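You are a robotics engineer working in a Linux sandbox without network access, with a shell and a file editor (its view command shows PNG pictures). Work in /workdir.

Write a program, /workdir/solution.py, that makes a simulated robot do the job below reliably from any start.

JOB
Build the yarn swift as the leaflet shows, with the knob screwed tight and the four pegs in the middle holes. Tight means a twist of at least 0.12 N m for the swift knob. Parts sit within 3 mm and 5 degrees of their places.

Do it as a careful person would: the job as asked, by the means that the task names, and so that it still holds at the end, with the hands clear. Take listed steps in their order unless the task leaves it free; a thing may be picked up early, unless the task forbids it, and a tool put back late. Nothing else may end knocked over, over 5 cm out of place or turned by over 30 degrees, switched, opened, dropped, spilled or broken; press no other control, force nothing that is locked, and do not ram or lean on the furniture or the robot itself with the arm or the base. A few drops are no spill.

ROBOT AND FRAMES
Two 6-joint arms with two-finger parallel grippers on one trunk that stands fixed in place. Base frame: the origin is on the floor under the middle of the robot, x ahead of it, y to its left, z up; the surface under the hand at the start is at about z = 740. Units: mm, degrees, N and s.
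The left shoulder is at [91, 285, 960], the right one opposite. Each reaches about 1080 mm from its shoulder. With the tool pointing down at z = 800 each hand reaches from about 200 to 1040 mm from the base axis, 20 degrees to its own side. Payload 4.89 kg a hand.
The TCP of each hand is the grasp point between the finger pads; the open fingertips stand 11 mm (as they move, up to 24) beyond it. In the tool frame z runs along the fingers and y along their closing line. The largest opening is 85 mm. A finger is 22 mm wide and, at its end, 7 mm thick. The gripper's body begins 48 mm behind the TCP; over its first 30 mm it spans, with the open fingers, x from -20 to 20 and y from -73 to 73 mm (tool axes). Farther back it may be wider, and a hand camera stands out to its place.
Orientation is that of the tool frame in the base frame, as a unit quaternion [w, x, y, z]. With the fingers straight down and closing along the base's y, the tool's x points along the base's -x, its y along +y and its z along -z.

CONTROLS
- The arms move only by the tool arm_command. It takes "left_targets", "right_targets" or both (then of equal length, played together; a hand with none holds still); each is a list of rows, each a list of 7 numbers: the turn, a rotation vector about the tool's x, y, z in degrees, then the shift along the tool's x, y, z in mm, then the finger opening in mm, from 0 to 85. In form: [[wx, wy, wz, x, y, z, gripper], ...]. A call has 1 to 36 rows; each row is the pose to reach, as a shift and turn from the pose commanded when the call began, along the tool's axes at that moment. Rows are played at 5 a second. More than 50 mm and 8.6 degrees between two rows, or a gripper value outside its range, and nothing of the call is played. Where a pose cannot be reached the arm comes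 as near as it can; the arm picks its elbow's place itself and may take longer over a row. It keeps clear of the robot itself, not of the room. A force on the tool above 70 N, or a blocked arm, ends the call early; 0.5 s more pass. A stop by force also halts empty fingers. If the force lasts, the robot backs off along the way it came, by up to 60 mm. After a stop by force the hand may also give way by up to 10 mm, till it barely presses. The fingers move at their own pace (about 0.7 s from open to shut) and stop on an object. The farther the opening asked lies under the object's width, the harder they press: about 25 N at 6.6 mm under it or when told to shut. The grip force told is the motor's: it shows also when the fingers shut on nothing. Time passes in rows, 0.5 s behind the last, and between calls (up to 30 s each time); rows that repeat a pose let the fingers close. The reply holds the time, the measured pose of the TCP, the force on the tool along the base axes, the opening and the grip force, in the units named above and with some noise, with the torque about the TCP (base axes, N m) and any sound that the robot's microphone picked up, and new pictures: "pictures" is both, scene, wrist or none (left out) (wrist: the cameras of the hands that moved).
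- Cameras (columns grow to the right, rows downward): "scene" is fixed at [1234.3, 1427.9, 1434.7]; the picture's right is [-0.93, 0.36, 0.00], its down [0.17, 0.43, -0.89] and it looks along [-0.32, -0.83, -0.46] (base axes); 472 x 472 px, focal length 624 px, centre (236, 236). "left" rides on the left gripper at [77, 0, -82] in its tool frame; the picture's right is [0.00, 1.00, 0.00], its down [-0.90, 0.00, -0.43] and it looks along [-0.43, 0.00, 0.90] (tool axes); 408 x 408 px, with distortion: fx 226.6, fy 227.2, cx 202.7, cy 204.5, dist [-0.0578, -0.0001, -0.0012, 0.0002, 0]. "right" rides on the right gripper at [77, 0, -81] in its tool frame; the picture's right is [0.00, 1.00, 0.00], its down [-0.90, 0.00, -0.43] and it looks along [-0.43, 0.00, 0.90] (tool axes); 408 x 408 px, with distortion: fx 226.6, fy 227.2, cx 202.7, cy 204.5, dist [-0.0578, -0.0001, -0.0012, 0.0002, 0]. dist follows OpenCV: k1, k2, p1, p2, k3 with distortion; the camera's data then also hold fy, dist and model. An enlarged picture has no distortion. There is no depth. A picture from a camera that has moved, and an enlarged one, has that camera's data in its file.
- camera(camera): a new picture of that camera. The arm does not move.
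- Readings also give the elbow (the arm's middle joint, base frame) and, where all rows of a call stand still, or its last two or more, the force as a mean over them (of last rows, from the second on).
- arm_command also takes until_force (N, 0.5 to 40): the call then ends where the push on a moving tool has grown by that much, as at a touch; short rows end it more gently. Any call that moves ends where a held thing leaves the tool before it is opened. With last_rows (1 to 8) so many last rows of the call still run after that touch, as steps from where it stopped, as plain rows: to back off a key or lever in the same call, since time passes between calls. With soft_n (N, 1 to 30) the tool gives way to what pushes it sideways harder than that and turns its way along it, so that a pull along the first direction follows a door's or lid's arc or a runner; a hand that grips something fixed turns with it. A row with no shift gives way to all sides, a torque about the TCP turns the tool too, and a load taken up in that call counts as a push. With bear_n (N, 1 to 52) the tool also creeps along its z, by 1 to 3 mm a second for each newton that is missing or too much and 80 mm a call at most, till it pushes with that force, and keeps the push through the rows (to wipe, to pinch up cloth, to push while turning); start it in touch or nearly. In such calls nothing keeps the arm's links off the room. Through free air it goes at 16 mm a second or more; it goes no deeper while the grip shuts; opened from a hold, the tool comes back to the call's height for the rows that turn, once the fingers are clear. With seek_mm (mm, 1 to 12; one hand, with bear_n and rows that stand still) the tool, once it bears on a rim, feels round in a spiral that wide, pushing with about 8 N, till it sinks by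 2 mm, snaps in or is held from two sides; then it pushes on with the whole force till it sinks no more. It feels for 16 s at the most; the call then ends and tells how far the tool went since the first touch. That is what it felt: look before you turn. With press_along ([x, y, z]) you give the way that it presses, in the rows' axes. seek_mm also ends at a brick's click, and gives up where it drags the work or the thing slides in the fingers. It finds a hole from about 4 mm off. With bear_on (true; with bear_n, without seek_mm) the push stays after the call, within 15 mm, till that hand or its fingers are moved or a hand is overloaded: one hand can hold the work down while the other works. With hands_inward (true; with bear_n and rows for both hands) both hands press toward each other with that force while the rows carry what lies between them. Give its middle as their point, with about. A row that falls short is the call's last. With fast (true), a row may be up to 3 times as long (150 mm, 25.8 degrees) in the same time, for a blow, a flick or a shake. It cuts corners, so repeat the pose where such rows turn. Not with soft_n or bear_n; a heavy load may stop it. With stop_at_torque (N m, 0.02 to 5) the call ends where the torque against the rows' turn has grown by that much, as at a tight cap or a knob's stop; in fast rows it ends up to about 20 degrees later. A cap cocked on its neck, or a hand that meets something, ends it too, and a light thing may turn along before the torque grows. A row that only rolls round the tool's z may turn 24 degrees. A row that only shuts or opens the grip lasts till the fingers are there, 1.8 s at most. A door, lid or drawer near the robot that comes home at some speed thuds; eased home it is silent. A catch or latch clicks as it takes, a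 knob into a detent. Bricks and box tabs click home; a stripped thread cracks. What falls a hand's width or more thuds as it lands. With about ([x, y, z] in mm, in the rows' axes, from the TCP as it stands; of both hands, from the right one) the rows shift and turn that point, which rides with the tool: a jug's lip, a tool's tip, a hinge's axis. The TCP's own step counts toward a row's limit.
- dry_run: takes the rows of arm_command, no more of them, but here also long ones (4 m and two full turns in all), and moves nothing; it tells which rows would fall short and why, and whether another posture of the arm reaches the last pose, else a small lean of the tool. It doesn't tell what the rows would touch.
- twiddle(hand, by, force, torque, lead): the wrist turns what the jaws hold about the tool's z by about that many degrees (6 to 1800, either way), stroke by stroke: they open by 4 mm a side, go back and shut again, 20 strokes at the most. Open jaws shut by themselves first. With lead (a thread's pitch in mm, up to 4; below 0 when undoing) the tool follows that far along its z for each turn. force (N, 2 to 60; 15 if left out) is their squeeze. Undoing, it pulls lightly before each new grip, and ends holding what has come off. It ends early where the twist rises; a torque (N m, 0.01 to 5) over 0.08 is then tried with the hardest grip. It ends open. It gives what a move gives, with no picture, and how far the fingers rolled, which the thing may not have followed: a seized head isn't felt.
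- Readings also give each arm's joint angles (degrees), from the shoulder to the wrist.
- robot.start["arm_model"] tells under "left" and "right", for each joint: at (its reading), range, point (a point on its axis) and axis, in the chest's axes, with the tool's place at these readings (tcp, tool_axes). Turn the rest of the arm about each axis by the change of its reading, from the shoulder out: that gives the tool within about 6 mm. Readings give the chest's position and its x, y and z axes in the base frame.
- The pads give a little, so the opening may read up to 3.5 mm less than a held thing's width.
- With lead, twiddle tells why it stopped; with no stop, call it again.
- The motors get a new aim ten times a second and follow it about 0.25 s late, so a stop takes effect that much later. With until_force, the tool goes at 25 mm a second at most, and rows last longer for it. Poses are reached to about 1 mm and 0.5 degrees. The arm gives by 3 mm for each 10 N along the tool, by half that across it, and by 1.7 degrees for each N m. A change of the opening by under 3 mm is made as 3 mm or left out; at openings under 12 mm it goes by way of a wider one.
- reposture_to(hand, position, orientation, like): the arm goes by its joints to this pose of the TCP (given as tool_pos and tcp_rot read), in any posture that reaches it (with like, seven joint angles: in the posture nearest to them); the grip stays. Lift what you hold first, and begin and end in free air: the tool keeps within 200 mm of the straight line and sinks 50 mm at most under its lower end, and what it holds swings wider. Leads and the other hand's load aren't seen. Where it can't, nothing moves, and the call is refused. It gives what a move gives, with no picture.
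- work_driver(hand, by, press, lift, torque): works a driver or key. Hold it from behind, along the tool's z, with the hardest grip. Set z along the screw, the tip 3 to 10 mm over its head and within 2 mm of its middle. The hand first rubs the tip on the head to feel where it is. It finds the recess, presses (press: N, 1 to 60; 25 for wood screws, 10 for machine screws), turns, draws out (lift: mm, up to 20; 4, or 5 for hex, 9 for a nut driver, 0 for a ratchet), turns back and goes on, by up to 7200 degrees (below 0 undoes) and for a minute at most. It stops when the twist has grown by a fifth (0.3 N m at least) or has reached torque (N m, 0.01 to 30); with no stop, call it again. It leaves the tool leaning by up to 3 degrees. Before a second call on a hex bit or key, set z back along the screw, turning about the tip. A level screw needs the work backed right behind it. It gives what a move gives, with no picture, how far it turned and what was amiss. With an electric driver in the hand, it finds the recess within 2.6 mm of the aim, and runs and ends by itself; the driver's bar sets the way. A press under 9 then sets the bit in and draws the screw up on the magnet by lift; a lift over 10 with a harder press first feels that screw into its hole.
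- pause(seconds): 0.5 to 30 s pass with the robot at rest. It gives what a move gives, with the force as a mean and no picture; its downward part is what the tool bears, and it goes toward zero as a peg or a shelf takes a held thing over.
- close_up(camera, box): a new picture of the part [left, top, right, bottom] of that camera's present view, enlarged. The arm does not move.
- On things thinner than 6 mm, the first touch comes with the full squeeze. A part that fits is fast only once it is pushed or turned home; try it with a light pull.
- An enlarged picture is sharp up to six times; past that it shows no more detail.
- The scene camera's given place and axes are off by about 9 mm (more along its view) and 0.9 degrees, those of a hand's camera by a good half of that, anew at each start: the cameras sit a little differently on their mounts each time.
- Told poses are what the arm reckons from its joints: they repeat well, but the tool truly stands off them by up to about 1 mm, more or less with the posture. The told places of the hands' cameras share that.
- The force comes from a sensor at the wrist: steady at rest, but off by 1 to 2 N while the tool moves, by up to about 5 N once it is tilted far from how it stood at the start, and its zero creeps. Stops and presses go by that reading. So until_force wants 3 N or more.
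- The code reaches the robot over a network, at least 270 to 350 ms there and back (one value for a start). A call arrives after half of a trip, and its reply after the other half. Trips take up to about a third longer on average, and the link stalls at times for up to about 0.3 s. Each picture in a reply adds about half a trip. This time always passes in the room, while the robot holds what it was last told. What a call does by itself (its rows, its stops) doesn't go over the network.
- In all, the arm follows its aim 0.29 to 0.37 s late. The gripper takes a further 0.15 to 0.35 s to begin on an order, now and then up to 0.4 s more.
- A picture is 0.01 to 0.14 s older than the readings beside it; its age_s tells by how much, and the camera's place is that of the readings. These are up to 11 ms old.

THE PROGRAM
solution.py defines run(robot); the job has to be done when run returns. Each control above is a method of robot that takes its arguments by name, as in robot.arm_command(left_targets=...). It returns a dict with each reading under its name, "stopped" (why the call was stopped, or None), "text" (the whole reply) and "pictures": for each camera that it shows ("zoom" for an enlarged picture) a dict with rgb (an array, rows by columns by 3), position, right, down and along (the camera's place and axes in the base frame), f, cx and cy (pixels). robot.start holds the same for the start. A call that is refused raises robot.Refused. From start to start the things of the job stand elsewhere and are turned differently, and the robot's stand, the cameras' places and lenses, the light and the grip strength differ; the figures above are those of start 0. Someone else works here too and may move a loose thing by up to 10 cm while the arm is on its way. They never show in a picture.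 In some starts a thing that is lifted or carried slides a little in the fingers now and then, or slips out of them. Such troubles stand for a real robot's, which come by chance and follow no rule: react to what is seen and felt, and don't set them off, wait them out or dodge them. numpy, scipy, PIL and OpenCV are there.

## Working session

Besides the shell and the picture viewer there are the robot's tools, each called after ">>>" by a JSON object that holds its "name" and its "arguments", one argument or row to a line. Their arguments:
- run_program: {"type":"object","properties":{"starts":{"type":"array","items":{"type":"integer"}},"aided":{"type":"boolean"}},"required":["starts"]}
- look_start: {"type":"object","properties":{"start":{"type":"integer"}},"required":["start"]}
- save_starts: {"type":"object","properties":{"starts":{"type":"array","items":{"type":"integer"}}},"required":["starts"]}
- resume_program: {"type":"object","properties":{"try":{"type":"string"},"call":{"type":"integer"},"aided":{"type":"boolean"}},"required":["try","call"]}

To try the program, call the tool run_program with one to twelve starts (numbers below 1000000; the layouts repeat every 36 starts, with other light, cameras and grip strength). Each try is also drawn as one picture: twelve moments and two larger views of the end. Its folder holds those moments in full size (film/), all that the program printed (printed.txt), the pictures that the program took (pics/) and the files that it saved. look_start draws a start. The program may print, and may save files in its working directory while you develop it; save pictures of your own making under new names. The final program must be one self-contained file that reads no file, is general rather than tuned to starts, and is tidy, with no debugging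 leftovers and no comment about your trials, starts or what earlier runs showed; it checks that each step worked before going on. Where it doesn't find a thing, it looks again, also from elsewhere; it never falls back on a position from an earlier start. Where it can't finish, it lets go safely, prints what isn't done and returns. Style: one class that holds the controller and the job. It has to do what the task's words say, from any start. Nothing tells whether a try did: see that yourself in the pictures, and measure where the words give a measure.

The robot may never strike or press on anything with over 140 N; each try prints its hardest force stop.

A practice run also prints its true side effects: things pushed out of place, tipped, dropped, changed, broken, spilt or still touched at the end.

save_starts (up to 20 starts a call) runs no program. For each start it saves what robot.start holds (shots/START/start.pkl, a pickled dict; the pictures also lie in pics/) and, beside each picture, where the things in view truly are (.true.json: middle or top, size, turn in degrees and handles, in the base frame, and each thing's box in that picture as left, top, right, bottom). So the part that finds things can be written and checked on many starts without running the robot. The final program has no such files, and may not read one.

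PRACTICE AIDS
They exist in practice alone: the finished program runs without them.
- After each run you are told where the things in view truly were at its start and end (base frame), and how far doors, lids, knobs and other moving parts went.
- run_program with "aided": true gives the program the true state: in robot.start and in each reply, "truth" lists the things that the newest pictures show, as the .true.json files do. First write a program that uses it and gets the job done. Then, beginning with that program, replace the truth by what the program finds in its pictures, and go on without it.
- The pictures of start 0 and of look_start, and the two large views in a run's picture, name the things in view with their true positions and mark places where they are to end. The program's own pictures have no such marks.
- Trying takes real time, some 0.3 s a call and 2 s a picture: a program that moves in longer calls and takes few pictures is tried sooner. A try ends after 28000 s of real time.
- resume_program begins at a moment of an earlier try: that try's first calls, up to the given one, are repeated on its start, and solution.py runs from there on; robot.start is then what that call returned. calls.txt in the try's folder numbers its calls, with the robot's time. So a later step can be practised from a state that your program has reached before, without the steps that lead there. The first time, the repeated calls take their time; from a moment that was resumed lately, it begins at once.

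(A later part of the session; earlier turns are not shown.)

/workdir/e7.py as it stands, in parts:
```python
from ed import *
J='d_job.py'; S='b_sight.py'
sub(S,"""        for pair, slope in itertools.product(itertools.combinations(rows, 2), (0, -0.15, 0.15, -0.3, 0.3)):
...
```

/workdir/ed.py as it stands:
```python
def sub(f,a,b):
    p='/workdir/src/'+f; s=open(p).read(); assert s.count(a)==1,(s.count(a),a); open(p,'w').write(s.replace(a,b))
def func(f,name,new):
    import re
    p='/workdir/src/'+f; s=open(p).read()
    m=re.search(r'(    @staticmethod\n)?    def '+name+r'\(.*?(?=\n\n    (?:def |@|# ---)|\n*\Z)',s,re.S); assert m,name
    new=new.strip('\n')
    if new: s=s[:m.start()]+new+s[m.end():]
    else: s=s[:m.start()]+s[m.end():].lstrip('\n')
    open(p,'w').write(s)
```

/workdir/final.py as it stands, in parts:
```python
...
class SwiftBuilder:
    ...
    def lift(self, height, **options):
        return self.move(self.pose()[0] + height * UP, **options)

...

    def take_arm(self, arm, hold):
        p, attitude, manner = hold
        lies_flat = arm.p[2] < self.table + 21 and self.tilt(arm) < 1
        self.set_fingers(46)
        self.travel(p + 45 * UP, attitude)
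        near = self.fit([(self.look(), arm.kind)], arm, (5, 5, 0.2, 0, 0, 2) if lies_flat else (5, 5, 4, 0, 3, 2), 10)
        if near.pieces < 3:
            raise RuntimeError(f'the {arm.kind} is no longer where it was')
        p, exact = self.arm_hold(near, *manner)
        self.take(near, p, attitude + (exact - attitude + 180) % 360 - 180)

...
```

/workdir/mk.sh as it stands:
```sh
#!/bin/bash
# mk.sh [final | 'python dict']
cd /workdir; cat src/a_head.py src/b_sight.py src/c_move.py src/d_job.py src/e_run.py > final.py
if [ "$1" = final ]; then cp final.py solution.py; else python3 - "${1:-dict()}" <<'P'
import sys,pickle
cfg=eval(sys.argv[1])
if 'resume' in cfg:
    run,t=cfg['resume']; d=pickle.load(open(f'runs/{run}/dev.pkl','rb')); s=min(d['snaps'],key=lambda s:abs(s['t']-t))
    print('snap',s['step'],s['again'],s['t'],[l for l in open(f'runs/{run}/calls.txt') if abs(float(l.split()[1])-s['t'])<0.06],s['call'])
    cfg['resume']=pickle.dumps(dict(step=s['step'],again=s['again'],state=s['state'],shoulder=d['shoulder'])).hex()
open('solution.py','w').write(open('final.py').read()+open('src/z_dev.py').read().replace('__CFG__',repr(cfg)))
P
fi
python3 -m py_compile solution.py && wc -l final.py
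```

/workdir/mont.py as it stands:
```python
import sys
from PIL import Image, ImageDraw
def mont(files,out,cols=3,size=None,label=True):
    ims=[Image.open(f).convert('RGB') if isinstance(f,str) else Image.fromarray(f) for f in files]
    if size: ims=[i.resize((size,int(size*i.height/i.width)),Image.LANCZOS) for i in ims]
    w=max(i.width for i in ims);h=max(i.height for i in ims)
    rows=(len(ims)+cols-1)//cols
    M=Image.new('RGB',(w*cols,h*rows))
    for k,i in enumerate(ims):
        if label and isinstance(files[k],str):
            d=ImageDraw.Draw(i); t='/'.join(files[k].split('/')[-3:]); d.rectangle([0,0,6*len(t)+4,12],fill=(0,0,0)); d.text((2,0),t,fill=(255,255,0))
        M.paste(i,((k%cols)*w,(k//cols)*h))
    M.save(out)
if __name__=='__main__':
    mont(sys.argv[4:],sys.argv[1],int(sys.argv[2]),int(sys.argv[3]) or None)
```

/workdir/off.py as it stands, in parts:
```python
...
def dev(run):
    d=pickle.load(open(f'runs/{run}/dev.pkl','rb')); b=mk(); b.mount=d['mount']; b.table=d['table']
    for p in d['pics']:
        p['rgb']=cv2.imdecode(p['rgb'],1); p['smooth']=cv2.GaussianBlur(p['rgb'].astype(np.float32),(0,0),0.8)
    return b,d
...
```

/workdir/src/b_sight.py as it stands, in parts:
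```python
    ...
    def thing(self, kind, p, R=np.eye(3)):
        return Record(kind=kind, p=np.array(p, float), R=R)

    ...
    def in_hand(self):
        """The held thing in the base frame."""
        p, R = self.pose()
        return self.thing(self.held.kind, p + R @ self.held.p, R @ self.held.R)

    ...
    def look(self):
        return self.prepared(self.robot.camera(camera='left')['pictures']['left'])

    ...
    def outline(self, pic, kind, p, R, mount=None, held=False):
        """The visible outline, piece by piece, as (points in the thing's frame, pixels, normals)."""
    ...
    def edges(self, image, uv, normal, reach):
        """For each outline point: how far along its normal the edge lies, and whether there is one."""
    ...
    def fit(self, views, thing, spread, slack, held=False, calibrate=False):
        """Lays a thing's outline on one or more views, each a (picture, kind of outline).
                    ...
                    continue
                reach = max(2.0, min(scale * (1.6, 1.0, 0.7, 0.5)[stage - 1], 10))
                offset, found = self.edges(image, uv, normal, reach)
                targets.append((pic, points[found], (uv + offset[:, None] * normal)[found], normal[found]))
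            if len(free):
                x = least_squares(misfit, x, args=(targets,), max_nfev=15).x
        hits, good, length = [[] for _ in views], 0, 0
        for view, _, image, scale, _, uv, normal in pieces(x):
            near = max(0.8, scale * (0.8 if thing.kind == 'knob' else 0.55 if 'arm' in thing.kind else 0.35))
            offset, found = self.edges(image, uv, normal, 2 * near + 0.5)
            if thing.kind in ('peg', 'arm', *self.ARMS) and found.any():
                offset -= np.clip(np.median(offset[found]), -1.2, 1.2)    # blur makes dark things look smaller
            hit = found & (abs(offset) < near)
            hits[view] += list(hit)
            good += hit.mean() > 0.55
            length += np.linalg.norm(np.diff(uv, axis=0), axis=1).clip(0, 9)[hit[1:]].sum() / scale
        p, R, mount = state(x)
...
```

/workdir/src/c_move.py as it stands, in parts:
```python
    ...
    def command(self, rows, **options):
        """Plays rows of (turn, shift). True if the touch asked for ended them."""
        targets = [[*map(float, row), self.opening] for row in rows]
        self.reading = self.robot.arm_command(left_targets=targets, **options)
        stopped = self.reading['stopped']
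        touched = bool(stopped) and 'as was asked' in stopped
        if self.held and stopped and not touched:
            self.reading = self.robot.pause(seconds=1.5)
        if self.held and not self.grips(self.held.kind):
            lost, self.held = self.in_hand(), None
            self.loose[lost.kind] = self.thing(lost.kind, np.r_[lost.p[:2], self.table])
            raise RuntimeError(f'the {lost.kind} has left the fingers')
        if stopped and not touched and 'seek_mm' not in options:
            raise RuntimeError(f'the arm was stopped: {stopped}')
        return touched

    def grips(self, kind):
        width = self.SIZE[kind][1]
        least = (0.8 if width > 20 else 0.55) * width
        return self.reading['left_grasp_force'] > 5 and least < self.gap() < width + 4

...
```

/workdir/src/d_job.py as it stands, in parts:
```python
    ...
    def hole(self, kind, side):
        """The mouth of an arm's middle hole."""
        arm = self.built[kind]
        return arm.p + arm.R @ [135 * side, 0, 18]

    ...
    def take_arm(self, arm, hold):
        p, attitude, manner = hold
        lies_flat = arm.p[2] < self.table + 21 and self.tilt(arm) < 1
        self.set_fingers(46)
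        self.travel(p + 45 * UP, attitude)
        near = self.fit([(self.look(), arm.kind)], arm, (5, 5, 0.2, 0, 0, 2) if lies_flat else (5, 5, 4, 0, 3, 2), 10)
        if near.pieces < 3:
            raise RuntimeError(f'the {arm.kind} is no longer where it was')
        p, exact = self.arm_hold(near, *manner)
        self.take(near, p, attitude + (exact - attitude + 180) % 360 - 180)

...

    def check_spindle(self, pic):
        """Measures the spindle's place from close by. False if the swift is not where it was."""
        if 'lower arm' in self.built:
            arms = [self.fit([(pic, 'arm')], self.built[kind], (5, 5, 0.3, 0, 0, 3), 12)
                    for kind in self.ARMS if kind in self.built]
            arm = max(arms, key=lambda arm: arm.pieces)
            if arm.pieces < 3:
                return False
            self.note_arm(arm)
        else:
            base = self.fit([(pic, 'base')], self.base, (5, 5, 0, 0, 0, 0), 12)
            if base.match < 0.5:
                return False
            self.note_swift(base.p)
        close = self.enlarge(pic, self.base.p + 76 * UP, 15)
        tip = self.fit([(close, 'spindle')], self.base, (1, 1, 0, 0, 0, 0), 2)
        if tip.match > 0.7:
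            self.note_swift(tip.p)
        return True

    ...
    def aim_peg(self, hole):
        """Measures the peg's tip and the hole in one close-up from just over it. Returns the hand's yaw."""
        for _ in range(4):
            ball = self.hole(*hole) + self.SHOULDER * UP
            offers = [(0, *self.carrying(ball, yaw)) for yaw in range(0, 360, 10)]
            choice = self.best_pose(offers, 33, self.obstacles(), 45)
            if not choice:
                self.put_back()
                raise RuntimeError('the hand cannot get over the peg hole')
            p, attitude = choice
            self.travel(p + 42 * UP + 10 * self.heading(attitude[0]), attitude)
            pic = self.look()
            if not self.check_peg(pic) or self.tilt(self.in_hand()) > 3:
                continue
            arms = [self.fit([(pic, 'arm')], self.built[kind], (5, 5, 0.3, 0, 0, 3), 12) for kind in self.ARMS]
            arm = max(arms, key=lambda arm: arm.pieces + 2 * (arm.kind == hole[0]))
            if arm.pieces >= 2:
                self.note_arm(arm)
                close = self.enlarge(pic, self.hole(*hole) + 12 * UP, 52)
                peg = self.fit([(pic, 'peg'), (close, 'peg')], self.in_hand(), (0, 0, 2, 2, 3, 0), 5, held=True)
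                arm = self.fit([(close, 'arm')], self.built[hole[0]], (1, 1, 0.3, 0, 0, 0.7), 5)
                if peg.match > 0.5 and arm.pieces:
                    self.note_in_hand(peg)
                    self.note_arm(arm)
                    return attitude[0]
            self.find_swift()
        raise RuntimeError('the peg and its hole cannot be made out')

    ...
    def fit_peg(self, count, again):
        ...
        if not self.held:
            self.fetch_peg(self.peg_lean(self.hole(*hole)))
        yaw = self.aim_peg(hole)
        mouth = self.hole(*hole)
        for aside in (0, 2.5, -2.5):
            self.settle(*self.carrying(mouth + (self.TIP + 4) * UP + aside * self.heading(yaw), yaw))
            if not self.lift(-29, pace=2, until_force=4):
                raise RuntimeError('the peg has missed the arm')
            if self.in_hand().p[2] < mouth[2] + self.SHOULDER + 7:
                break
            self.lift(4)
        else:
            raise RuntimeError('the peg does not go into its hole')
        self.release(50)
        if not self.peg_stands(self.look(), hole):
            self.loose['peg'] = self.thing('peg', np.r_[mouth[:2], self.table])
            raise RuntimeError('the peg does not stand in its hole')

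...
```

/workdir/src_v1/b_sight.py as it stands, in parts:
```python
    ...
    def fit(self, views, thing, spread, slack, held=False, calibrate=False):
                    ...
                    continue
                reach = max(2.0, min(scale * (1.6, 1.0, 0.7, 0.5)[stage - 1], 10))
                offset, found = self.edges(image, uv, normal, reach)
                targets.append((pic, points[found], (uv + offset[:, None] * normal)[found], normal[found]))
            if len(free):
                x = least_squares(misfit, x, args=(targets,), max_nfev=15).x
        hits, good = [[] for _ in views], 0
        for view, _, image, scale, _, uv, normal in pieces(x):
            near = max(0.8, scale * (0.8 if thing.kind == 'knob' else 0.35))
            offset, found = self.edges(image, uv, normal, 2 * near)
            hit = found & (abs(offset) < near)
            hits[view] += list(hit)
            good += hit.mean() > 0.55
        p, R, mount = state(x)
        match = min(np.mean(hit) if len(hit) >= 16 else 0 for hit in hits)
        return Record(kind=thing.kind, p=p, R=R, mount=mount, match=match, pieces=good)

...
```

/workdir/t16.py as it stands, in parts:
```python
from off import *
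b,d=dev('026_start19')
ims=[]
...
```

View /workdir/tmp/a.png

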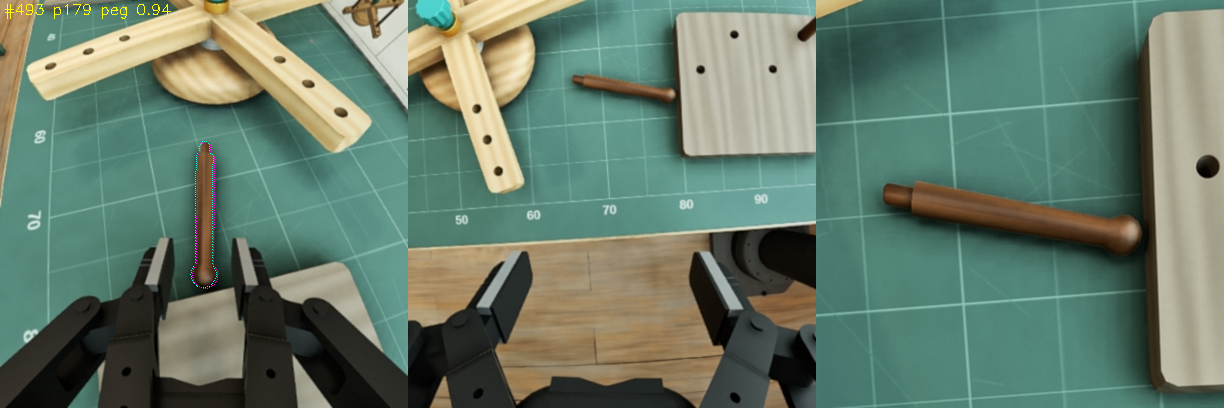

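View /workdir/tmp/b.png

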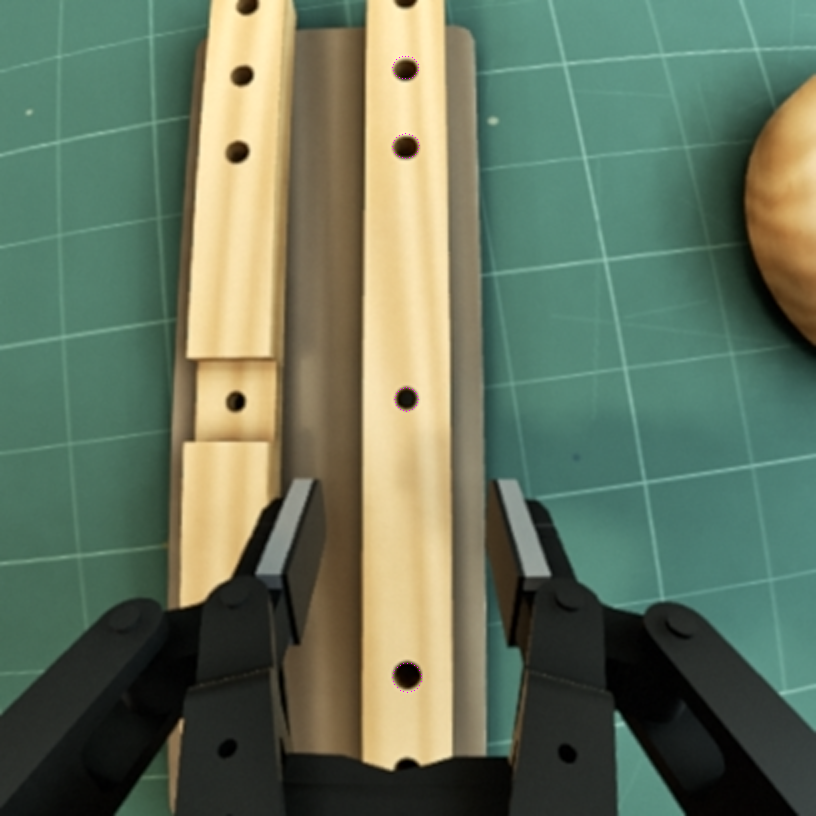

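```bash
cd /workdir && cat > t19.py <<'E'
from off import *
b,d=dev('026_start19')
for i in [i for i,f in enumerate(d['fits']) if f['who']=='take_arm'][::3]:
    f=d['fits'][i]; b.mount=f['mount']; b.table=f['table']; p=d['pics'][f['views'][0][0]]; k=f['views'][0][1]
    print(i,f['res'].p.round(1),b.table,f['spread'],b.mount.round(1))
    for pts,uv,n in b.outline(p,k,f['res'].p,f['res'].R):
        o,fo=b.edges(p['smooth'],uv,n,2.1); print('  ',pts.mean(0).round(),len(uv),fo.mean().round(2),np.round(o[::3],1))
    for sp in [(5,5,4,0,0,2),(5,5,4,0,3,2),(5,5,0.2,5,0,2)]:
        r=b.fit([(p,k)],f['thing'],sp,10); print('  ',sp,r.p.round(1),r.pieces,round(r.match,2))
E
python3 t19.py | head -40
```

```text
142 [1012.5  465.1  747.6] 738.9287550900069 (5, 5, 0.2, 0, 0, 2) [ 2.3 -2.2 -2.6  0.1  1.   0. ]
   [-100.    0.   18.] 24 1.0 [-0.6 -0.2  0.6  1.5  1.7  1.5  0.7 -0.2]
   [100.   0.  18.] 24 1.0 [ 1.3  1.1  0.6  0.  -0.1  0.1  0.6  1.1]
   [135.   0.  18.] 24 1.0 [ 1.8  1.5  0.7 -0.3 -0.7 -0.2  0.6  1.4]
   [ 0. -0. 18.] 24 1.0 [-0.   0.3  0.6  0.9  1.   0.8  0.7  0.2]
   (5, 5, 4, 0, 0, 2) [1012.7  464.9  746.1] 4 1.0
   (5, 5, 4, 0, 3, 2) [1012.7  464.8  746.3] 4 1.0
   (5, 5, 0.2, 5, 0, 2) [1010.   463.1  747.7] 3 0.76
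177 [1012.6  465.1  747.7] 738.9287550900069 (5, 5, 0.2, 0, 0, 2) [ 2.3 -2.2 -2.6  0.1  1.   0. ]
   [-100.    0.   18.] 24 1.0 [-0.3 -0.   0.7  1.4  1.5  1.3  0.6 -0.1]
   [100.   0.  18.] 24 1.0 [ 1.2  1.   0.7  0.1 -0.1  0.2  0.5  1. ]
   [135.   0.  18.] 24 1.0 [ 1.5  1.3  1.  -0.2 -0.3 -0.2  0.5  1.2]
   [ 0. -0. 18.] 24 1.0 [0.1 0.2 0.7 0.9 0.9 0.9 0.7 0.4]
   (5, 5, 4, 0, 0, 2) [1012.8  464.8  746.4] 4 1.0
   (5, 5, 4, 0, 3, 2) [1012.8  464.8  746.5] 4 1.0
   (5, 5, 0.2, 5, 0, 2) [1011.6  464.3  747.7] 4 0.8
195 [1029.9  505.3  747.6] 738.9287550900069 (5, 5, 0.2, 0, 0, 2) [ 2.3 -2.2 -2.6  0.1  1.   0. ]
   [-100.    0.   18.] 24 1.0 [-0.8 -0.3  0.7  1.7  2.   1.6  0.6 -0.3]
   [100.   0.  18.] 24 1.0 [ 1.   1.   0.5 -0.  -0.2  0.1  0.7  1. ]
   [135.   0.  18.] 24 1.0 [ 1.5  1.4  0.8 -0.2 -0.5 -0.3  0.7  1.4]
   [ 0. -0.  9.] 24 1.0 [0.1 0.5 0.9 1.  0.9 0.8 0.6 0.3]
   (5, 5, 4, 0, 0, 2) [1030.   505.2  746.5] 5 1.0
   (5, 5, 4, 0, 3, 2) [1030.2  504.9  746.7] 4 1.0
   (5, 5, 0.2, 5, 0, 2) [1029.7  505.2  747.6] 2 0.72
225 [1030.1  505.2  747.6] 738.9287550900069 (5, 5, 0.2, 0, 0, 2) [ 2.3 -2.2 -2.6  0.1  1.   0. ]
   [-100.    0.   18.] 24 1.0 [-0.8 -0.3  0.9  1.7  1.9  1.5  0.6 -0.3]
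   [100.   0.  18.] 24 1.0 [ 1.2  1.1  0.8  0.1 -0.2  0.1  0.6  1.1]
   [135.   0.  18.] 24 1.0 [ 1.5  1.5  0.8 -0.2 -0.5 -0.2  0.6  1.5]
   [ 0. -0.  9.] 24 1.0 [0.  0.3 0.8 0.9 0.9 0.8 0.7 0.4]
   (5, 5, 4, 0, 0, 2) [1030.1  505.1  746.5] 5 1.0
   (5, 5, 4, 0, 3, 2) [1030.4  504.9  746.3] 5 1.0
   (5, 5, 0.2, 5, 0, 2) [1030.   505.2  747.6] 2 0.72
258 [949.8 417.6 738.7] 738.9287550900069 (5, 5, 0.2, 0, 0, 2) [ 2.3 -2.2 -2.6  0.1  1.   0. ]
   [-100.    0.   18.] 24 1.0 [-0.5 -0.2  0.5  1.4  1.6  1.3  0.6 -0.1]
   [100.   0.  18.] 24 1.0 [ 1.   1.   0.6  0.1 -0.   0.2  0.7  1. ]
   [135.   0.  18.] 24 1.0 [ 1.3  1.4  0.6 -0.2 -0.4 -0.1  0.6  1.3]
   [ 0. -0. 18.] 24 1.0 [0.1 0.5 0.8 0.9 1.  0.9 0.6 0.3]
   (5, 5, 4, 0, 0, 2) [950.  417.3 737.4] 4 1.0
   (5, 5, 4, 0, 3, 2) [950.  417.3 737.6] 4 1.0
   (5, 5, 0.2, 5, 0, 2) [947.9 416.1 738.7] 4 0.82
```

```bash
cd /workdir && python3 - <<'E'
from ed import *
sub('b_sight.py',"0.8 if thing.kind == 'knob' else 0.55 if 'arm' in thing.kind else 0.35","0.8 if thing.kind == 'knob' else 0.35")
sub('d_job.py',"""        near = self.fit([(self.look(), arm.kind)], arm, (5, 5, 0.2, 0, 0, 2) if lies_flat else (5, 5, 4, 0, 3, 2), 10)
        if near.pieces < 3:
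            raise RuntimeError(f'the {arm.kind} is no longer where it was')
""","""        near = self.fit([(self.look(), arm.kind)], arm, (5, 5, 4, 0, 0 if lies_flat else 3, 2), 10)
        if near.pieces < 3:
            raise RuntimeError(f'the {arm.kind} is no longer where it was')
        if lies_flat and abs(near.p[2] - arm.p[2]) < 3:
            near.p[2] = arm.p[2]
""")
sub('d_job.py',"""            arms = [self.fit([(pic, 'arm')], self.built[kind], (5, 5, 0.3, 0, 0, 3), 12)
                    for kind in self.ARMS if kind in self.built]
            arm = max(arms, key=lambda arm: arm.pieces)
""","""            arm = max(self.fit_built_arms(pic), key=lambda arm: arm.pieces)
""")
sub('d_job.py',"""    def check_spindle(self, pic):
""","""    def fit_built_arms(self, pic):
        return [self.fit([(pic, 'arm')], self.built[kind], (5, 5, 0.8, 0, 0, 3), 12)
                for kind in self.ARMS if kind in self.built]

    def check_spindle(self, pic):
""")
sub('d_job.py',"""            arms = [self.fit([(pic, 'arm')], self.built[kind], (5, 5, 0.3, 0, 0, 3), 12) for kind in self.ARMS]
            arm = max(arms, key=lambda arm: arm.pieces + 2 * (arm.kind == hole[0]))
""","""            arm = max(self.fit_built_arms(pic), key=lambda arm: arm.pieces + 2 * (arm.kind == hole[0]))
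""")
sub('c_move.py',"""        if self.held and not self.grips(self.held.kind):
            lost, self.held = self.in_hand(), None
""","""        if self.held and not self.grips(self.held.kind):
            lost, self.held = self.in_hand(), None
            self.reading = self.robot.pause(seconds=1.5)
""")
E
W=170 ./ctx.sh 026_start12 'does not go into' 16 12; grep -h "left the tool" runs/026*/dev.txt | cut -c1-250; W=220 ./ctx.sh 026_start10 'has left' 2 3
```

```text
 613.8 cmd travel<aim_peg<fit_peg [673.7,595.0,957.6] [120. -0. -0.] g 18.0 F [0.3,-0.8,0.3] load [673.8 594.9 951.8] 
 613.8 check_peg 91 True 1 m0.91 [-0.1 0.1 -0.3] [-0.7 0.4 -0. ]
 613.8 fit#351 aim_peg [(91,'arm')] m1.00 n2 [761.5 480.5 785.9] d [ 0.9 1.4 -0. ] [0. 0. 0.]
 613.8 fit#352 aim_peg [(91,'arm')] m0.63 n1 [765.4 475.1 785.9] d [ 1.8 5.8 -0. ] [0. 0. 3.9]
 613.8 fit#353 aim_peg [(91,'peg'),(92,'peg')] m0.90 n2 [673.7 595. 951.5] d [0. 0. 0.] [ 0. -0.7 -0. ]
 613.8 fit#354 aim_peg [(92,'arm')] m1.00 n2 [761.5 480.4 785.8] d [-0.1 0.1 -0.1] [ 0. 0. -0.]
 616.4 cmd settle<fit_peg<build [676.6,585.2,935.1] [120. -0. -1.] g 18.0 F [0.4,-1.0,0.1] load [676.6 585.2 929. ] 
 617.9 cmd settle<fit_peg<build [676.6,585.2,936.2] [120. -1. -1.] g 18.0 F [0.5,-0.7,0.1] load [676.6 585.2 930.1] 
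 620.4 cmd fit_peg<build<run [677.5,585.3,926.1] [120. -1. -1.] g 18.0 F [0.5,-0.8,2.0] uf4 TOUCH load [677.5 585.3 920. ] 
 621.9 cmd fit_peg<build<run [677.2,585.0,929.6] [120. -1. -1.] g 18.0 F [0.9,-1.1,0.9] load [677.2 585. 923.5] 
 623.4 cmd settle<fit_peg<build [675.2,587.5,935.7] [120. -1. -1.] g 18.0 F [0.9,-0.9,0.2] load [675.2 587.6 929.6] 
 625.9 cmd fit_peg<build<run [675.3,587.7,925.8] [120. -1. -1.] g 18.0 F [0.5,-0.7,2.5] uf4 TOUCH load [675.3 587.8 919.7] 
 627.4 cmd fit_peg<build<run [675.0,587.6,929.4] [120. -1. -1.] g 18.0 F [0.4,-1.0,0.7] load [675. 587.7 923.3] 
 628.9 cmd settle<fit_peg<build [678.3,583.2,935.4] [120. -1. -1.] g 18.0 F [0.6,-1.0,0.3] load [678.3 583.2 929.3] 
 631.3 cmd fit_peg<build<run [678.0,583.4,926.2] [120. -1. -1.] g 18.0 F [0.8,-1.1,2.9] uf4 TOUCH load [678. 583.4 920.1] 
 632.8 cmd fit_peg<build<run [677.9,583.4,929.6] [120. -1. -1.] g 18.0 F [1.2,-1.2,0.8] load [677.9 583.4 923.5] 
 632.8 !!!!! RuntimeError('the peg does not go into its hole')
 635.7 cmd draw_back<build<run [677.9,583.2,955.0] [120. -1. -1.] g 18.0 F [0.5,-0.9,0.0] uf10 load [677.9 583.2 948.9] 
 637.2 cmd travel<aim_peg<fit_peg [671.3,594.6,957.7] [120. -1. -1.] g 18.0 F [0.7,-1.3,0.6] load [671.3 594.7 951.6] 
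 637.2 check_peg 93 True 26 m0.85 [ 0.2 0.1 -0.4] [4. 0.5 0.2]
 640.2 cmd travel<aim_peg<fit_peg [672.0,594.3,958.0] [120. 3. 0.] g 18.0 F [0.9,-1.1,0.0] load [671.9 594.1 951.5] 
 640.2 check_peg 94 True 1 m0.91 [-0.1 0.2 0.6] [ 0. 0.5 -0. ]
 640.2 fit#382 aim_peg [(94,'arm')] m1.00 n2 [762.1 480.2 785.9] d [-0.5 -0.4 -0. ] [ 0. 0. -0.6]
 640.2 fit#383 aim_peg [(94,'arm')] m0.69 n1 [765.6 475.1 785.9] d [ 0.1 6.7 -0. ] [0. 0. 3.2]
 640.2 fit#384 aim_peg [(94,'peg'),(95,'peg')] m0.93 n2 [671.8 594.3 952.1] d [-0. -0. 0.1] [ 0. -1. -0.]
 640.2 fit#385 aim_peg [(95,'arm')] m1.00 n2 [762.2 479.9 785.8] d [-0.3 0.2 -0.1] [ 0. 0. -0.1]
 643.0 cmd settle<fit_peg<build [679.4,585.9,935.2] [120. 4. -1.] g 18.0 F [0.7,-0.5,0.4] load [679.1 586. 929.3] 
 644.5 cmd settle<fit_peg<build [678.4,586.0,935.2] [120. 3. -0.] g 18.0 F [0.6,-1.3,-0.1] load [678.2 586.1 929.3] 
 648.5 cmd fit_peg<build<run [678.7,586.2,910.5] [120. 3. -0.] g 18.0 F [0.7,-0.8,2.3] uf4 TOUCH load [678.5 586.3 904.6] 
 134.8 cmd draw_back<build<run [910.0, 520.9, 826.5] [116.   0.  30.] g 0.0 F [1.4, 0.0, -1.8] {'until_force': 10} TOUCH  ['stopped in row 1 (left hand): the held thing left the tool; the commanded pose is now the measured one']
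 132.3 cmd shift_arm<fetch_arm<fit_arm [981.6,555.8,805.6] [116. 0. 30.] g 31.8 F [1.2,0.1,-3.3] load [1001.2 516.4 778.4] 
 134.1 cmd travel<put_down<shift_arm [909.9,520.8,826.9] [116. 0. 30.] g 28.7 F [1.3,-0.5,-2.0] 
 134.1 !!!!! RuntimeError('the upper arm has left the fingers')
 134.8 cmd draw_back<build<run [910.0,520.9,826.5] [116. 0. 30.] g 0.0 F [1.4,0.0,-1.8] uf10 TOUCH ['stopped in row 1 (left hand): the held thing left the tool; the commanded pose is now the measured one']
 137.0 cmd set_fingers<draw_back<build [910.0,520.8,826.4] [116. 0. 30.] g 30.1 F [1.1,-0.2,-2.3] 
 140.8 cmd draw_back<build<run [909.8,520.9,869.9] [116. 0. 30.] g 30.1 F [1.5,0.6,-2.2] uf10 
```

```bash
cd /workdir && python3 - <<'E'
from ed import *
sub('d_job.py',"""            if self.in_hand().p[2] < mouth[2] + self.SHOULDER + 7:
                break
""","""            if 7 < self.in_hand().p[2] - mouth[2] - self.SHOULDER < 13:
                self.lift(-14, pace=1.5, until_force=8)
            if self.in_hand().p[2] - mouth[2] - self.SHOULDER < 7:
                break
""")
E
grep -H "left the fingers\|slipped" runs/*/printed.txt | sed 's/.*runs\///; s/printed.txt://' | cut -c1-110; ls runs | wc -l; ./mk.sh "dict(faults={'knob':1,'bush':1,'collar':1}, seed=0, p=1, rows=(2,40), last=5)"
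```

```text
020_start7/collar on the spindle: the collar has left the fingers
021_start1/lower arm on the spindle: the lower arm has left the fingers
021_start1/upper arm crosswise: the upper arm has left the fingers
021_start3/bush on the spindle: the bush has left the fingers
021_start5/upper arm crosswise: the upper arm has left the fingers
021_start5/upper arm crosswise: the upper arm has left the fingers
022_start10/peg 2 in a middle hole: the peg has left the fingers
022_start11/bush on the spindle: the bush has left the fingers
022_start11/lower arm on the spindle: the lower arm has left the fingers
022_start16/bush on the spindle: the bush has left the fingers
022_start17/upper arm crosswise: the upper arm has left the fingers
022_start17/upper arm crosswise: the upper arm has left the fingers
022_start5/lower arm on the spindle: the upper arm has left the fingers
022_start8/lower arm on the spindle: the lower arm has left the fingers
026_start10/lower arm on the spindle: the upper arm has left the fingers
026_start19/upper arm crosswise: the upper arm has left the fingers
026_start19/peg 3 in a middle hole: the peg has left the fingers
58
1693 final.py
```

>>> {"name": "run_program", "arguments": {
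  "starts": [0,1,2,3,4,5]
}}

```text
start 0: the program ran to its end; ended at 645 s after 268 calls; force stops 0; side effects: none; picture: runs/027_start0/film.png
truly, at the start (base frame, mm): swift base middle [832.0, 268.0, 780.0], turned -156.0 degrees; nylon bush middle [548.0, 175.0, 767.0], turned -131.0 degrees; swift arm middle [1105.0, 527.0, 758.0], turned -60.0 degrees; swift arm middle [1047.0, 493.0, 758.0], turned -60.0 degrees; brass collar middle [505.0, 125.0, 764.0], turned -131.0 degrees; swift peg middle [606.0, 135.0, 810.0], turned -131.0 degrees; swift peg middle [610.0, 70.0, 810.0], turned -131.0 degrees; swift peg middle [546.0, 65.0, 810.0], turned -131.0 degrees; swift peg middle [550.0, 1.0, 810.0], turned -131.0 degrees; swift knob middle [466.0, 79.0, 771.0], turned -131.0 degrees; swift peg board middle [550.0, 92.0, 750.0], turned -131.0 degrees
truly, at the end (base frame, mm): swift base middle [825.0, 203.0, 780.0], turned -154.0 degrees; nylon bush middle [826.0, 203.0, 779.0], turned -138.0 degrees; swift arm middle [826.0, 202.0, 795.0], turned -61.0 degrees; swift arm middle [826.0, 202.0, 795.0], turned 28.0 degrees; brass collar middle [826.0, 203.0, 808.0], turned -134.0 degrees; swift peg middle [606.0, 135.0, 810.0], turned -131.0 degrees; swift peg middle [610.0, 70.0, 810.0], turned -131.0 degrees; swift peg middle [546.0, 65.0, 810.0], turned -131.0 degrees; swift peg middle [550.0, 1.0, 810.0], turned -131.0 degrees; swift knob middle [825.0, 203.0, 825.0], turned -173.0 degrees; swift peg board middle [550.0, 92.0, 750.0], turned -131.0 degrees
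finding the parts: the views of the base do not agree
collar on the spindle: the collar has left the fingers
The swift is built.

start 1: the program ran to its end; ended at 971 s after 457 calls; force stops 0; side effects: swift knob on the floor; picture: runs/027_start1/film.png
truly, at the start (base frame, mm): swift base middle [869.0, 260.0, 780.0], turned -145.0 degrees; nylon bush middle [565.0, 165.0, 767.0], turned -131.0 degrees; swift arm middle [1114.0, 479.0, 758.0], turned -49.0 degrees; swift arm middle [1062.0, 435.0, 758.0], turned -49.0 degrees; brass collar middle [522.0, 115.0, 764.0], turned -131.0 degrees; swift peg middle [623.0, 124.0, 810.0], turned -131.0 degrees; swift peg middle [626.0, 60.0, 810.0], turned -131.0 degrees; swift peg middle [562.0, 54.0, 810.0], turned -131.0 degrees; swift peg middle [566.0, -10.0, 810.0], turned -131.0 degrees; swift knob middle [482.0, 70.0, 771.0], turned -131.0 degrees; swift peg board middle [566.0, 82.0, 750.0], turned -131.0 degrees
truly, at the end (base frame, mm): swift base middle [869.0, 260.0, 780.0], turned -145.0 degrees; nylon bush middle [869.0, 261.0, 779.0], turned -136.0 degrees; swift arm middle [869.0, 260.0, 795.0], turned -20.0 degrees; swift arm middle [869.0, 260.0, 795.0], turned -110.0 degrees; brass collar middle [869.0, 260.0, 808.0], turned -99.0 degrees; swift peg middle [623.0, 124.0, 810.0], turned -131.0 degrees; swift peg middle [626.0, 60.0, 810.0], turned -131.0 degrees; swift peg middle [562.0, 54.0, 810.0], turned -131.0 degrees; swift peg middle [566.0, -10.0, 810.0], turned -131.0 degrees; swift peg board middle [566.0, 82.0, 750.0], turned -131.0 degrees
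collar on the spindle: the collar has left the fingers
knob screwed tight: the knob has left the fingers
knob screwed tight: the knob is nowhere to be seen
knob screwed tight: the knob is nowhere to be seen
knob screwed tight: the knob is nowhere to be seen
knob screwed tight: the knob is nowhere to be seen
knob screwed tight: the knob is nowhere to be seen
knob screwed tight: the knob is nowhere to be seen
knob screwed tight: the knob is nowhere to be seen
not done: knob screwed tight; peg 1 in a middle hole; peg 2 in a middle hole; peg 3 in a middle hole; peg 4 in a middle hole

start 2: the program ran to its end; ended at 729 s after 295 calls; force stops 0; side effects: none; picture: runs/027_start2/film.png
truly, at the start (base frame, mm): swift base middle [868.0, 371.0, 780.0], turned -169.0 degrees; nylon bush middle [577.0, 217.0, 767.0], turned -137.0 degrees; swift arm middle [1060.0, 554.0, 758.0], turned -61.0 degrees; swift arm middle [1001.0, 522.0, 758.0], turned -61.0 degrees; brass collar middle [529.0, 172.0, 764.0], turned -137.0 degrees; swift peg middle [630.0, 171.0, 810.0], turned -137.0 degrees; swift peg middle [628.0, 107.0, 810.0], turned -137.0 degrees; swift peg middle [564.0, 108.0, 810.0], turned -137.0 degrees; swift peg middle [561.0, 44.0, 810.0], turned -137.0 degrees; swift knob middle [486.0, 131.0, 771.0], turned -137.0 degrees; swift peg board middle [570.0, 135.0, 750.0], turned -137.0 degrees
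truly, at the end (base frame, mm): swift base middle [791.0, 327.0, 780.0], turned -179.0 degrees; nylon bush middle [791.0, 326.0, 779.0], turned -111.0 degrees; swift arm middle [791.0, 327.0, 795.0], turned -74.0 degrees; swift arm middle [791.0, 327.0, 795.0], turned -164.0 degrees; brass collar middle [791.0, 327.0, 808.0], turned -122.0 degrees; swift peg middle [630.0, 171.0, 810.0], turned -137.0 degrees; swift peg middle [628.0, 107.0, 810.0], turned -137.0 degrees; swift peg middle [564.0, 108.0, 810.0], turned -137.0 degrees; swift peg middle [561.0, 44.0, 810.0], turned -137.0 degrees; swift knob middle [791.0, 327.0, 825.0], turned 88.0 degrees; swift peg board middle [570.0, 135.0, 750.0], turned -137.0 degrees
bush on the spindle: the bush has left the fingers
collar on the spindle: the collar has left the fingers
The swift is built.

start 3: the program ran to its end; ended at 792 s after 328 calls; force stops 0; side effects: none; picture: runs/027_start3/film.png
truly, at the start (base frame, mm): swift base middle [840.0, 234.0, 780.0], turned -113.0 degrees; nylon bush middle [623.0, 170.0, 767.0], turned -148.0 degrees; swift arm middle [1113.0, 487.0, 758.0], turned -53.0 degrees; swift arm middle [1059.0, 446.0, 758.0], turned -53.0 degrees; brass collar middle [567.0, 135.0, 764.0], turned -148.0 degrees; swift peg middle [666.0, 114.0, 810.0], turned -148.0 degrees; swift peg middle [651.0, 52.0, 810.0], turned -148.0 degrees; swift peg middle [588.0, 65.0, 810.0], turned -148.0 degrees; swift peg middle [573.0, 3.0, 810.0], turned -148.0 degrees; swift knob middle [516.0, 103.0, 771.0], turned -148.0 degrees; swift peg board middle [599.0, 90.0, 750.0], turned -148.0 degrees
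truly, at the end (base frame, mm): swift base middle [890.0, 306.0, 780.0], turned -119.0 degrees; swift arm middle [890.0, 306.0, 795.0], turned -72.0 degrees; swift arm middle [890.0, 306.0, 795.0], turned 18.0 degrees; brass collar middle [890.0, 306.0, 808.0], turned -115.0 degrees; swift peg middle [666.0, 114.0, 810.0], turned -148.0 degrees; swift peg middle [651.0, 52.0, 810.0], turned -148.0 degrees; swift peg middle [588.0, 65.0, 810.0], turned -148.0 degrees; swift peg middle [573.0, 3.0, 810.0], turned -148.0 degrees; swift knob middle [890.0, 306.0, 825.0], turned -166.0 degrees; swift peg board middle [599.0, 90.0, 750.0], turned -148.0 degrees
finding the parts: the views of the base do not agree
lower arm on the spindle: the lower arm has left the fingers
collar on the spindle: the collar has left the fingers
knob screwed tight: the knob has left the fingers
The swift is built.

start 4: the program ran to its end; ended at 1140 s after 503 calls; force stops 0; side effects: none; picture: runs/027_start4/film.png
truly, at the start (base frame, mm): swift base middle [833.0, 256.0, 780.0], turned -124.0 degrees; nylon bush middle [581.0, 199.0, 767.0], turned -145.0 degrees; swift arm middle [1109.0, 540.0, 758.0], turned -36.0 degrees; swift arm middle [1069.0, 485.0, 758.0], turned -36.0 degrees; brass collar middle [527.0, 161.0, 764.0], turned -145.0 degrees; swift peg middle [627.0, 146.0, 810.0], turned -145.0 degrees; swift peg middle [616.0, 82.0, 810.0], turned -145.0 degrees; swift peg middle [552.0, 93.0, 810.0], turned -145.0 degrees; swift peg middle [541.0, 29.0, 810.0], turned -145.0 degrees; swift knob middle [478.0, 126.0, 771.0], turned -145.0 degrees; swift peg board middle [562.0, 118.0, 750.0], turned -145.0 degrees
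truly, at the end (base frame, mm): swift base middle [940.0, 318.0, 780.0], turned -125.0 degrees; swift arm middle [940.0, 318.0, 795.0], turned -15.0 degrees; swift arm middle [940.0, 318.0, 795.0], turned 74.0 degrees; brass collar middle [940.0, 318.0, 808.0], turned -150.0 degrees; swift peg middle [627.0, 146.0, 810.0], turned -145.0 degrees; swift peg middle [616.0, 82.0, 810.0], turned -145.0 degrees; swift peg middle [552.0, 93.0, 810.0], turned -145.0 degrees; swift peg middle [541.0, 29.0, 810.0], turned -145.0 degrees; swift knob middle [711.0, 190.0, 751.0], turned -100.0 degrees; swift peg board middle [562.0, 118.0, 750.0], turned -145.0 degrees
bush on the spindle: the bush has left the fingers
lower arm on the spindle: there is no room to lay the lower arm aside
collar on the spindle: the fingers missed the collar
knob screwed tight: the knob has left the fingers
knob screwed tight: the knob has not caught its thread
knob screwed tight: the knob has not caught its thread
knob screwed tight: the knob has not caught its thread
knob screwed tight: the knob has not caught its thread
knob screwed tight: the knob has not caught its thread
knob screwed tight: the knob has not caught its thread
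knob screwed tight: the knob has not caught its thread
not done: knob screwed tight; peg 1 in a middle hole; peg 2 in a middle hole; peg 3 in a middle hole; peg 4 in a middle hole

start 5: the program ran to its end; ended at 912 s after 455 calls; force stops 0; side effects: none; picture: runs/027_start5/film.png
truly, at the start (base frame, mm): swift base middle [909.0, 347.0, 780.0], turned -142.0 degrees; nylon bush middle [613.0, 223.0, 767.0], turned -137.0 degrees; swift arm middle [1095.0, 545.0, 758.0], turned -43.0 degrees; swift arm middle [1049.0, 495.0, 758.0], turned -43.0 degrees; brass collar middle [565.0, 178.0, 764.0], turned -137.0 degrees; swift peg middle [666.0, 177.0, 810.0], turned -137.0 degrees; swift peg middle [663.0, 113.0, 810.0], turned -137.0 degrees; swift peg middle [599.0, 114.0, 810.0], turned -137.0 degrees; swift peg middle [596.0, 50.0, 810.0], turned -137.0 degrees; swift knob middle [521.0, 137.0, 771.0], turned -137.0 degrees; swift peg board middle [605.0, 141.0, 750.0], turned -137.0 degrees
truly, at the end (base frame, mm): swift base middle [909.0, 347.0, 780.0], turned -142.0 degrees; swift arm middle [909.0, 346.0, 795.0], turned -15.0 degrees; swift arm middle [909.0, 346.0, 795.0], turned -105.0 degrees; brass collar middle [908.0, 347.0, 808.0], turned -142.0 degrees; swift peg middle [666.0, 177.0, 810.0], turned -137.0 degrees; swift peg middle [663.0, 113.0, 810.0], turned -137.0 degrees; swift peg middle [599.0, 114.0, 810.0], turned -137.0 degrees; swift peg middle [596.0, 50.0, 810.0], turned -137.0 degrees; swift knob middle [836.0, 444.0, 751.0], turned 81.0 degrees; swift peg board middle [605.0, 141.0, 750.0], turned -137.0 degrees
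collar on the spindle: the collar has left the fingers
knob screwed tight: the knob has left the fingers
knob screwed tight: the knob is nowhere to be seen
knob screwed tight: the knob is nowhere to be seen
knob screwed tight: the knob has not caught its thread
knob screwed tight: the knob has not caught its thread
knob screwed tight: the knob has not caught its thread
knob screwed tight: the knob has not caught its thread
knob screwed tight: the knob has not caught its thread
not done: knob screwed tight; peg 1 in a middle hole; peg 2 in a middle hole; peg 3 in a middle hole; peg 4 in a middle hole
```

```bash
cd /workdir && grep -h FAULT runs/027_start*/dev.txt; python3 - <<'E'
from off import *
ims=[]
for s in (4,5,3):
    b,d=dev(f'027_start{s}')
    fs=[i for i,f in enumerate(d['fits']) if f['who'] in('find_disc','fetch_disc') and f['views'][0][1]=='knob']
    seen=[]
    for i in fs:
        p=d['fits'][i]['views'][-1][0]
        if p not in seen and d['fits'][i]['match']>0.5: seen.append(p)
    print(s,seen,[round(d['pics'][p]['t']) for p in seen])
    ims+=[d['pics'][p]['rgb'] for p in seen[:4]]
mont([cv2.resize(i,(300,300)) for i in ims],'tmp/a.png',4)
E
```

```text
 356.3 FAULT drop collar [644. 237. 836.]
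 456.5 FAULT drop knob [826. 204. 823.]
 411.7 FAULT drop knob [435.  87. 797.]
  98.2 FAULT drop bush [881. 368. 842.]
 417.2 FAULT drop collar [531. 171. 856.]
 428.4 FAULT drop collar [566. 134. 795.]
 536.8 FAULT drop knob [615. 163. 810.]
  88.5 FAULT drop bush [827. 280. 848.]
 653.6 FAULT drop knob [616. 262. 823.]
 311.3 FAULT drop collar [575. 249. 813.]
 412.7 FAULT drop knob [818. 396. 846.]
4 [89, 91, 98, 102, 104, 114, 116, 134, 136] [630, 637, 694, 713, 722, 814, 822, 997, 1006]
5 [65, 67, 74, 76, 82, 86, 88, 96, 112, 114, 120, 122, 134, 136, 142, 144] [390, 396, 447, 458, 477, 491, 496, 533, 596, 607, 626, 633, 740, 746, 814, 821]
3 [85, 87, 93, 94, 96] [515, 522, 565, 565, 575]
```

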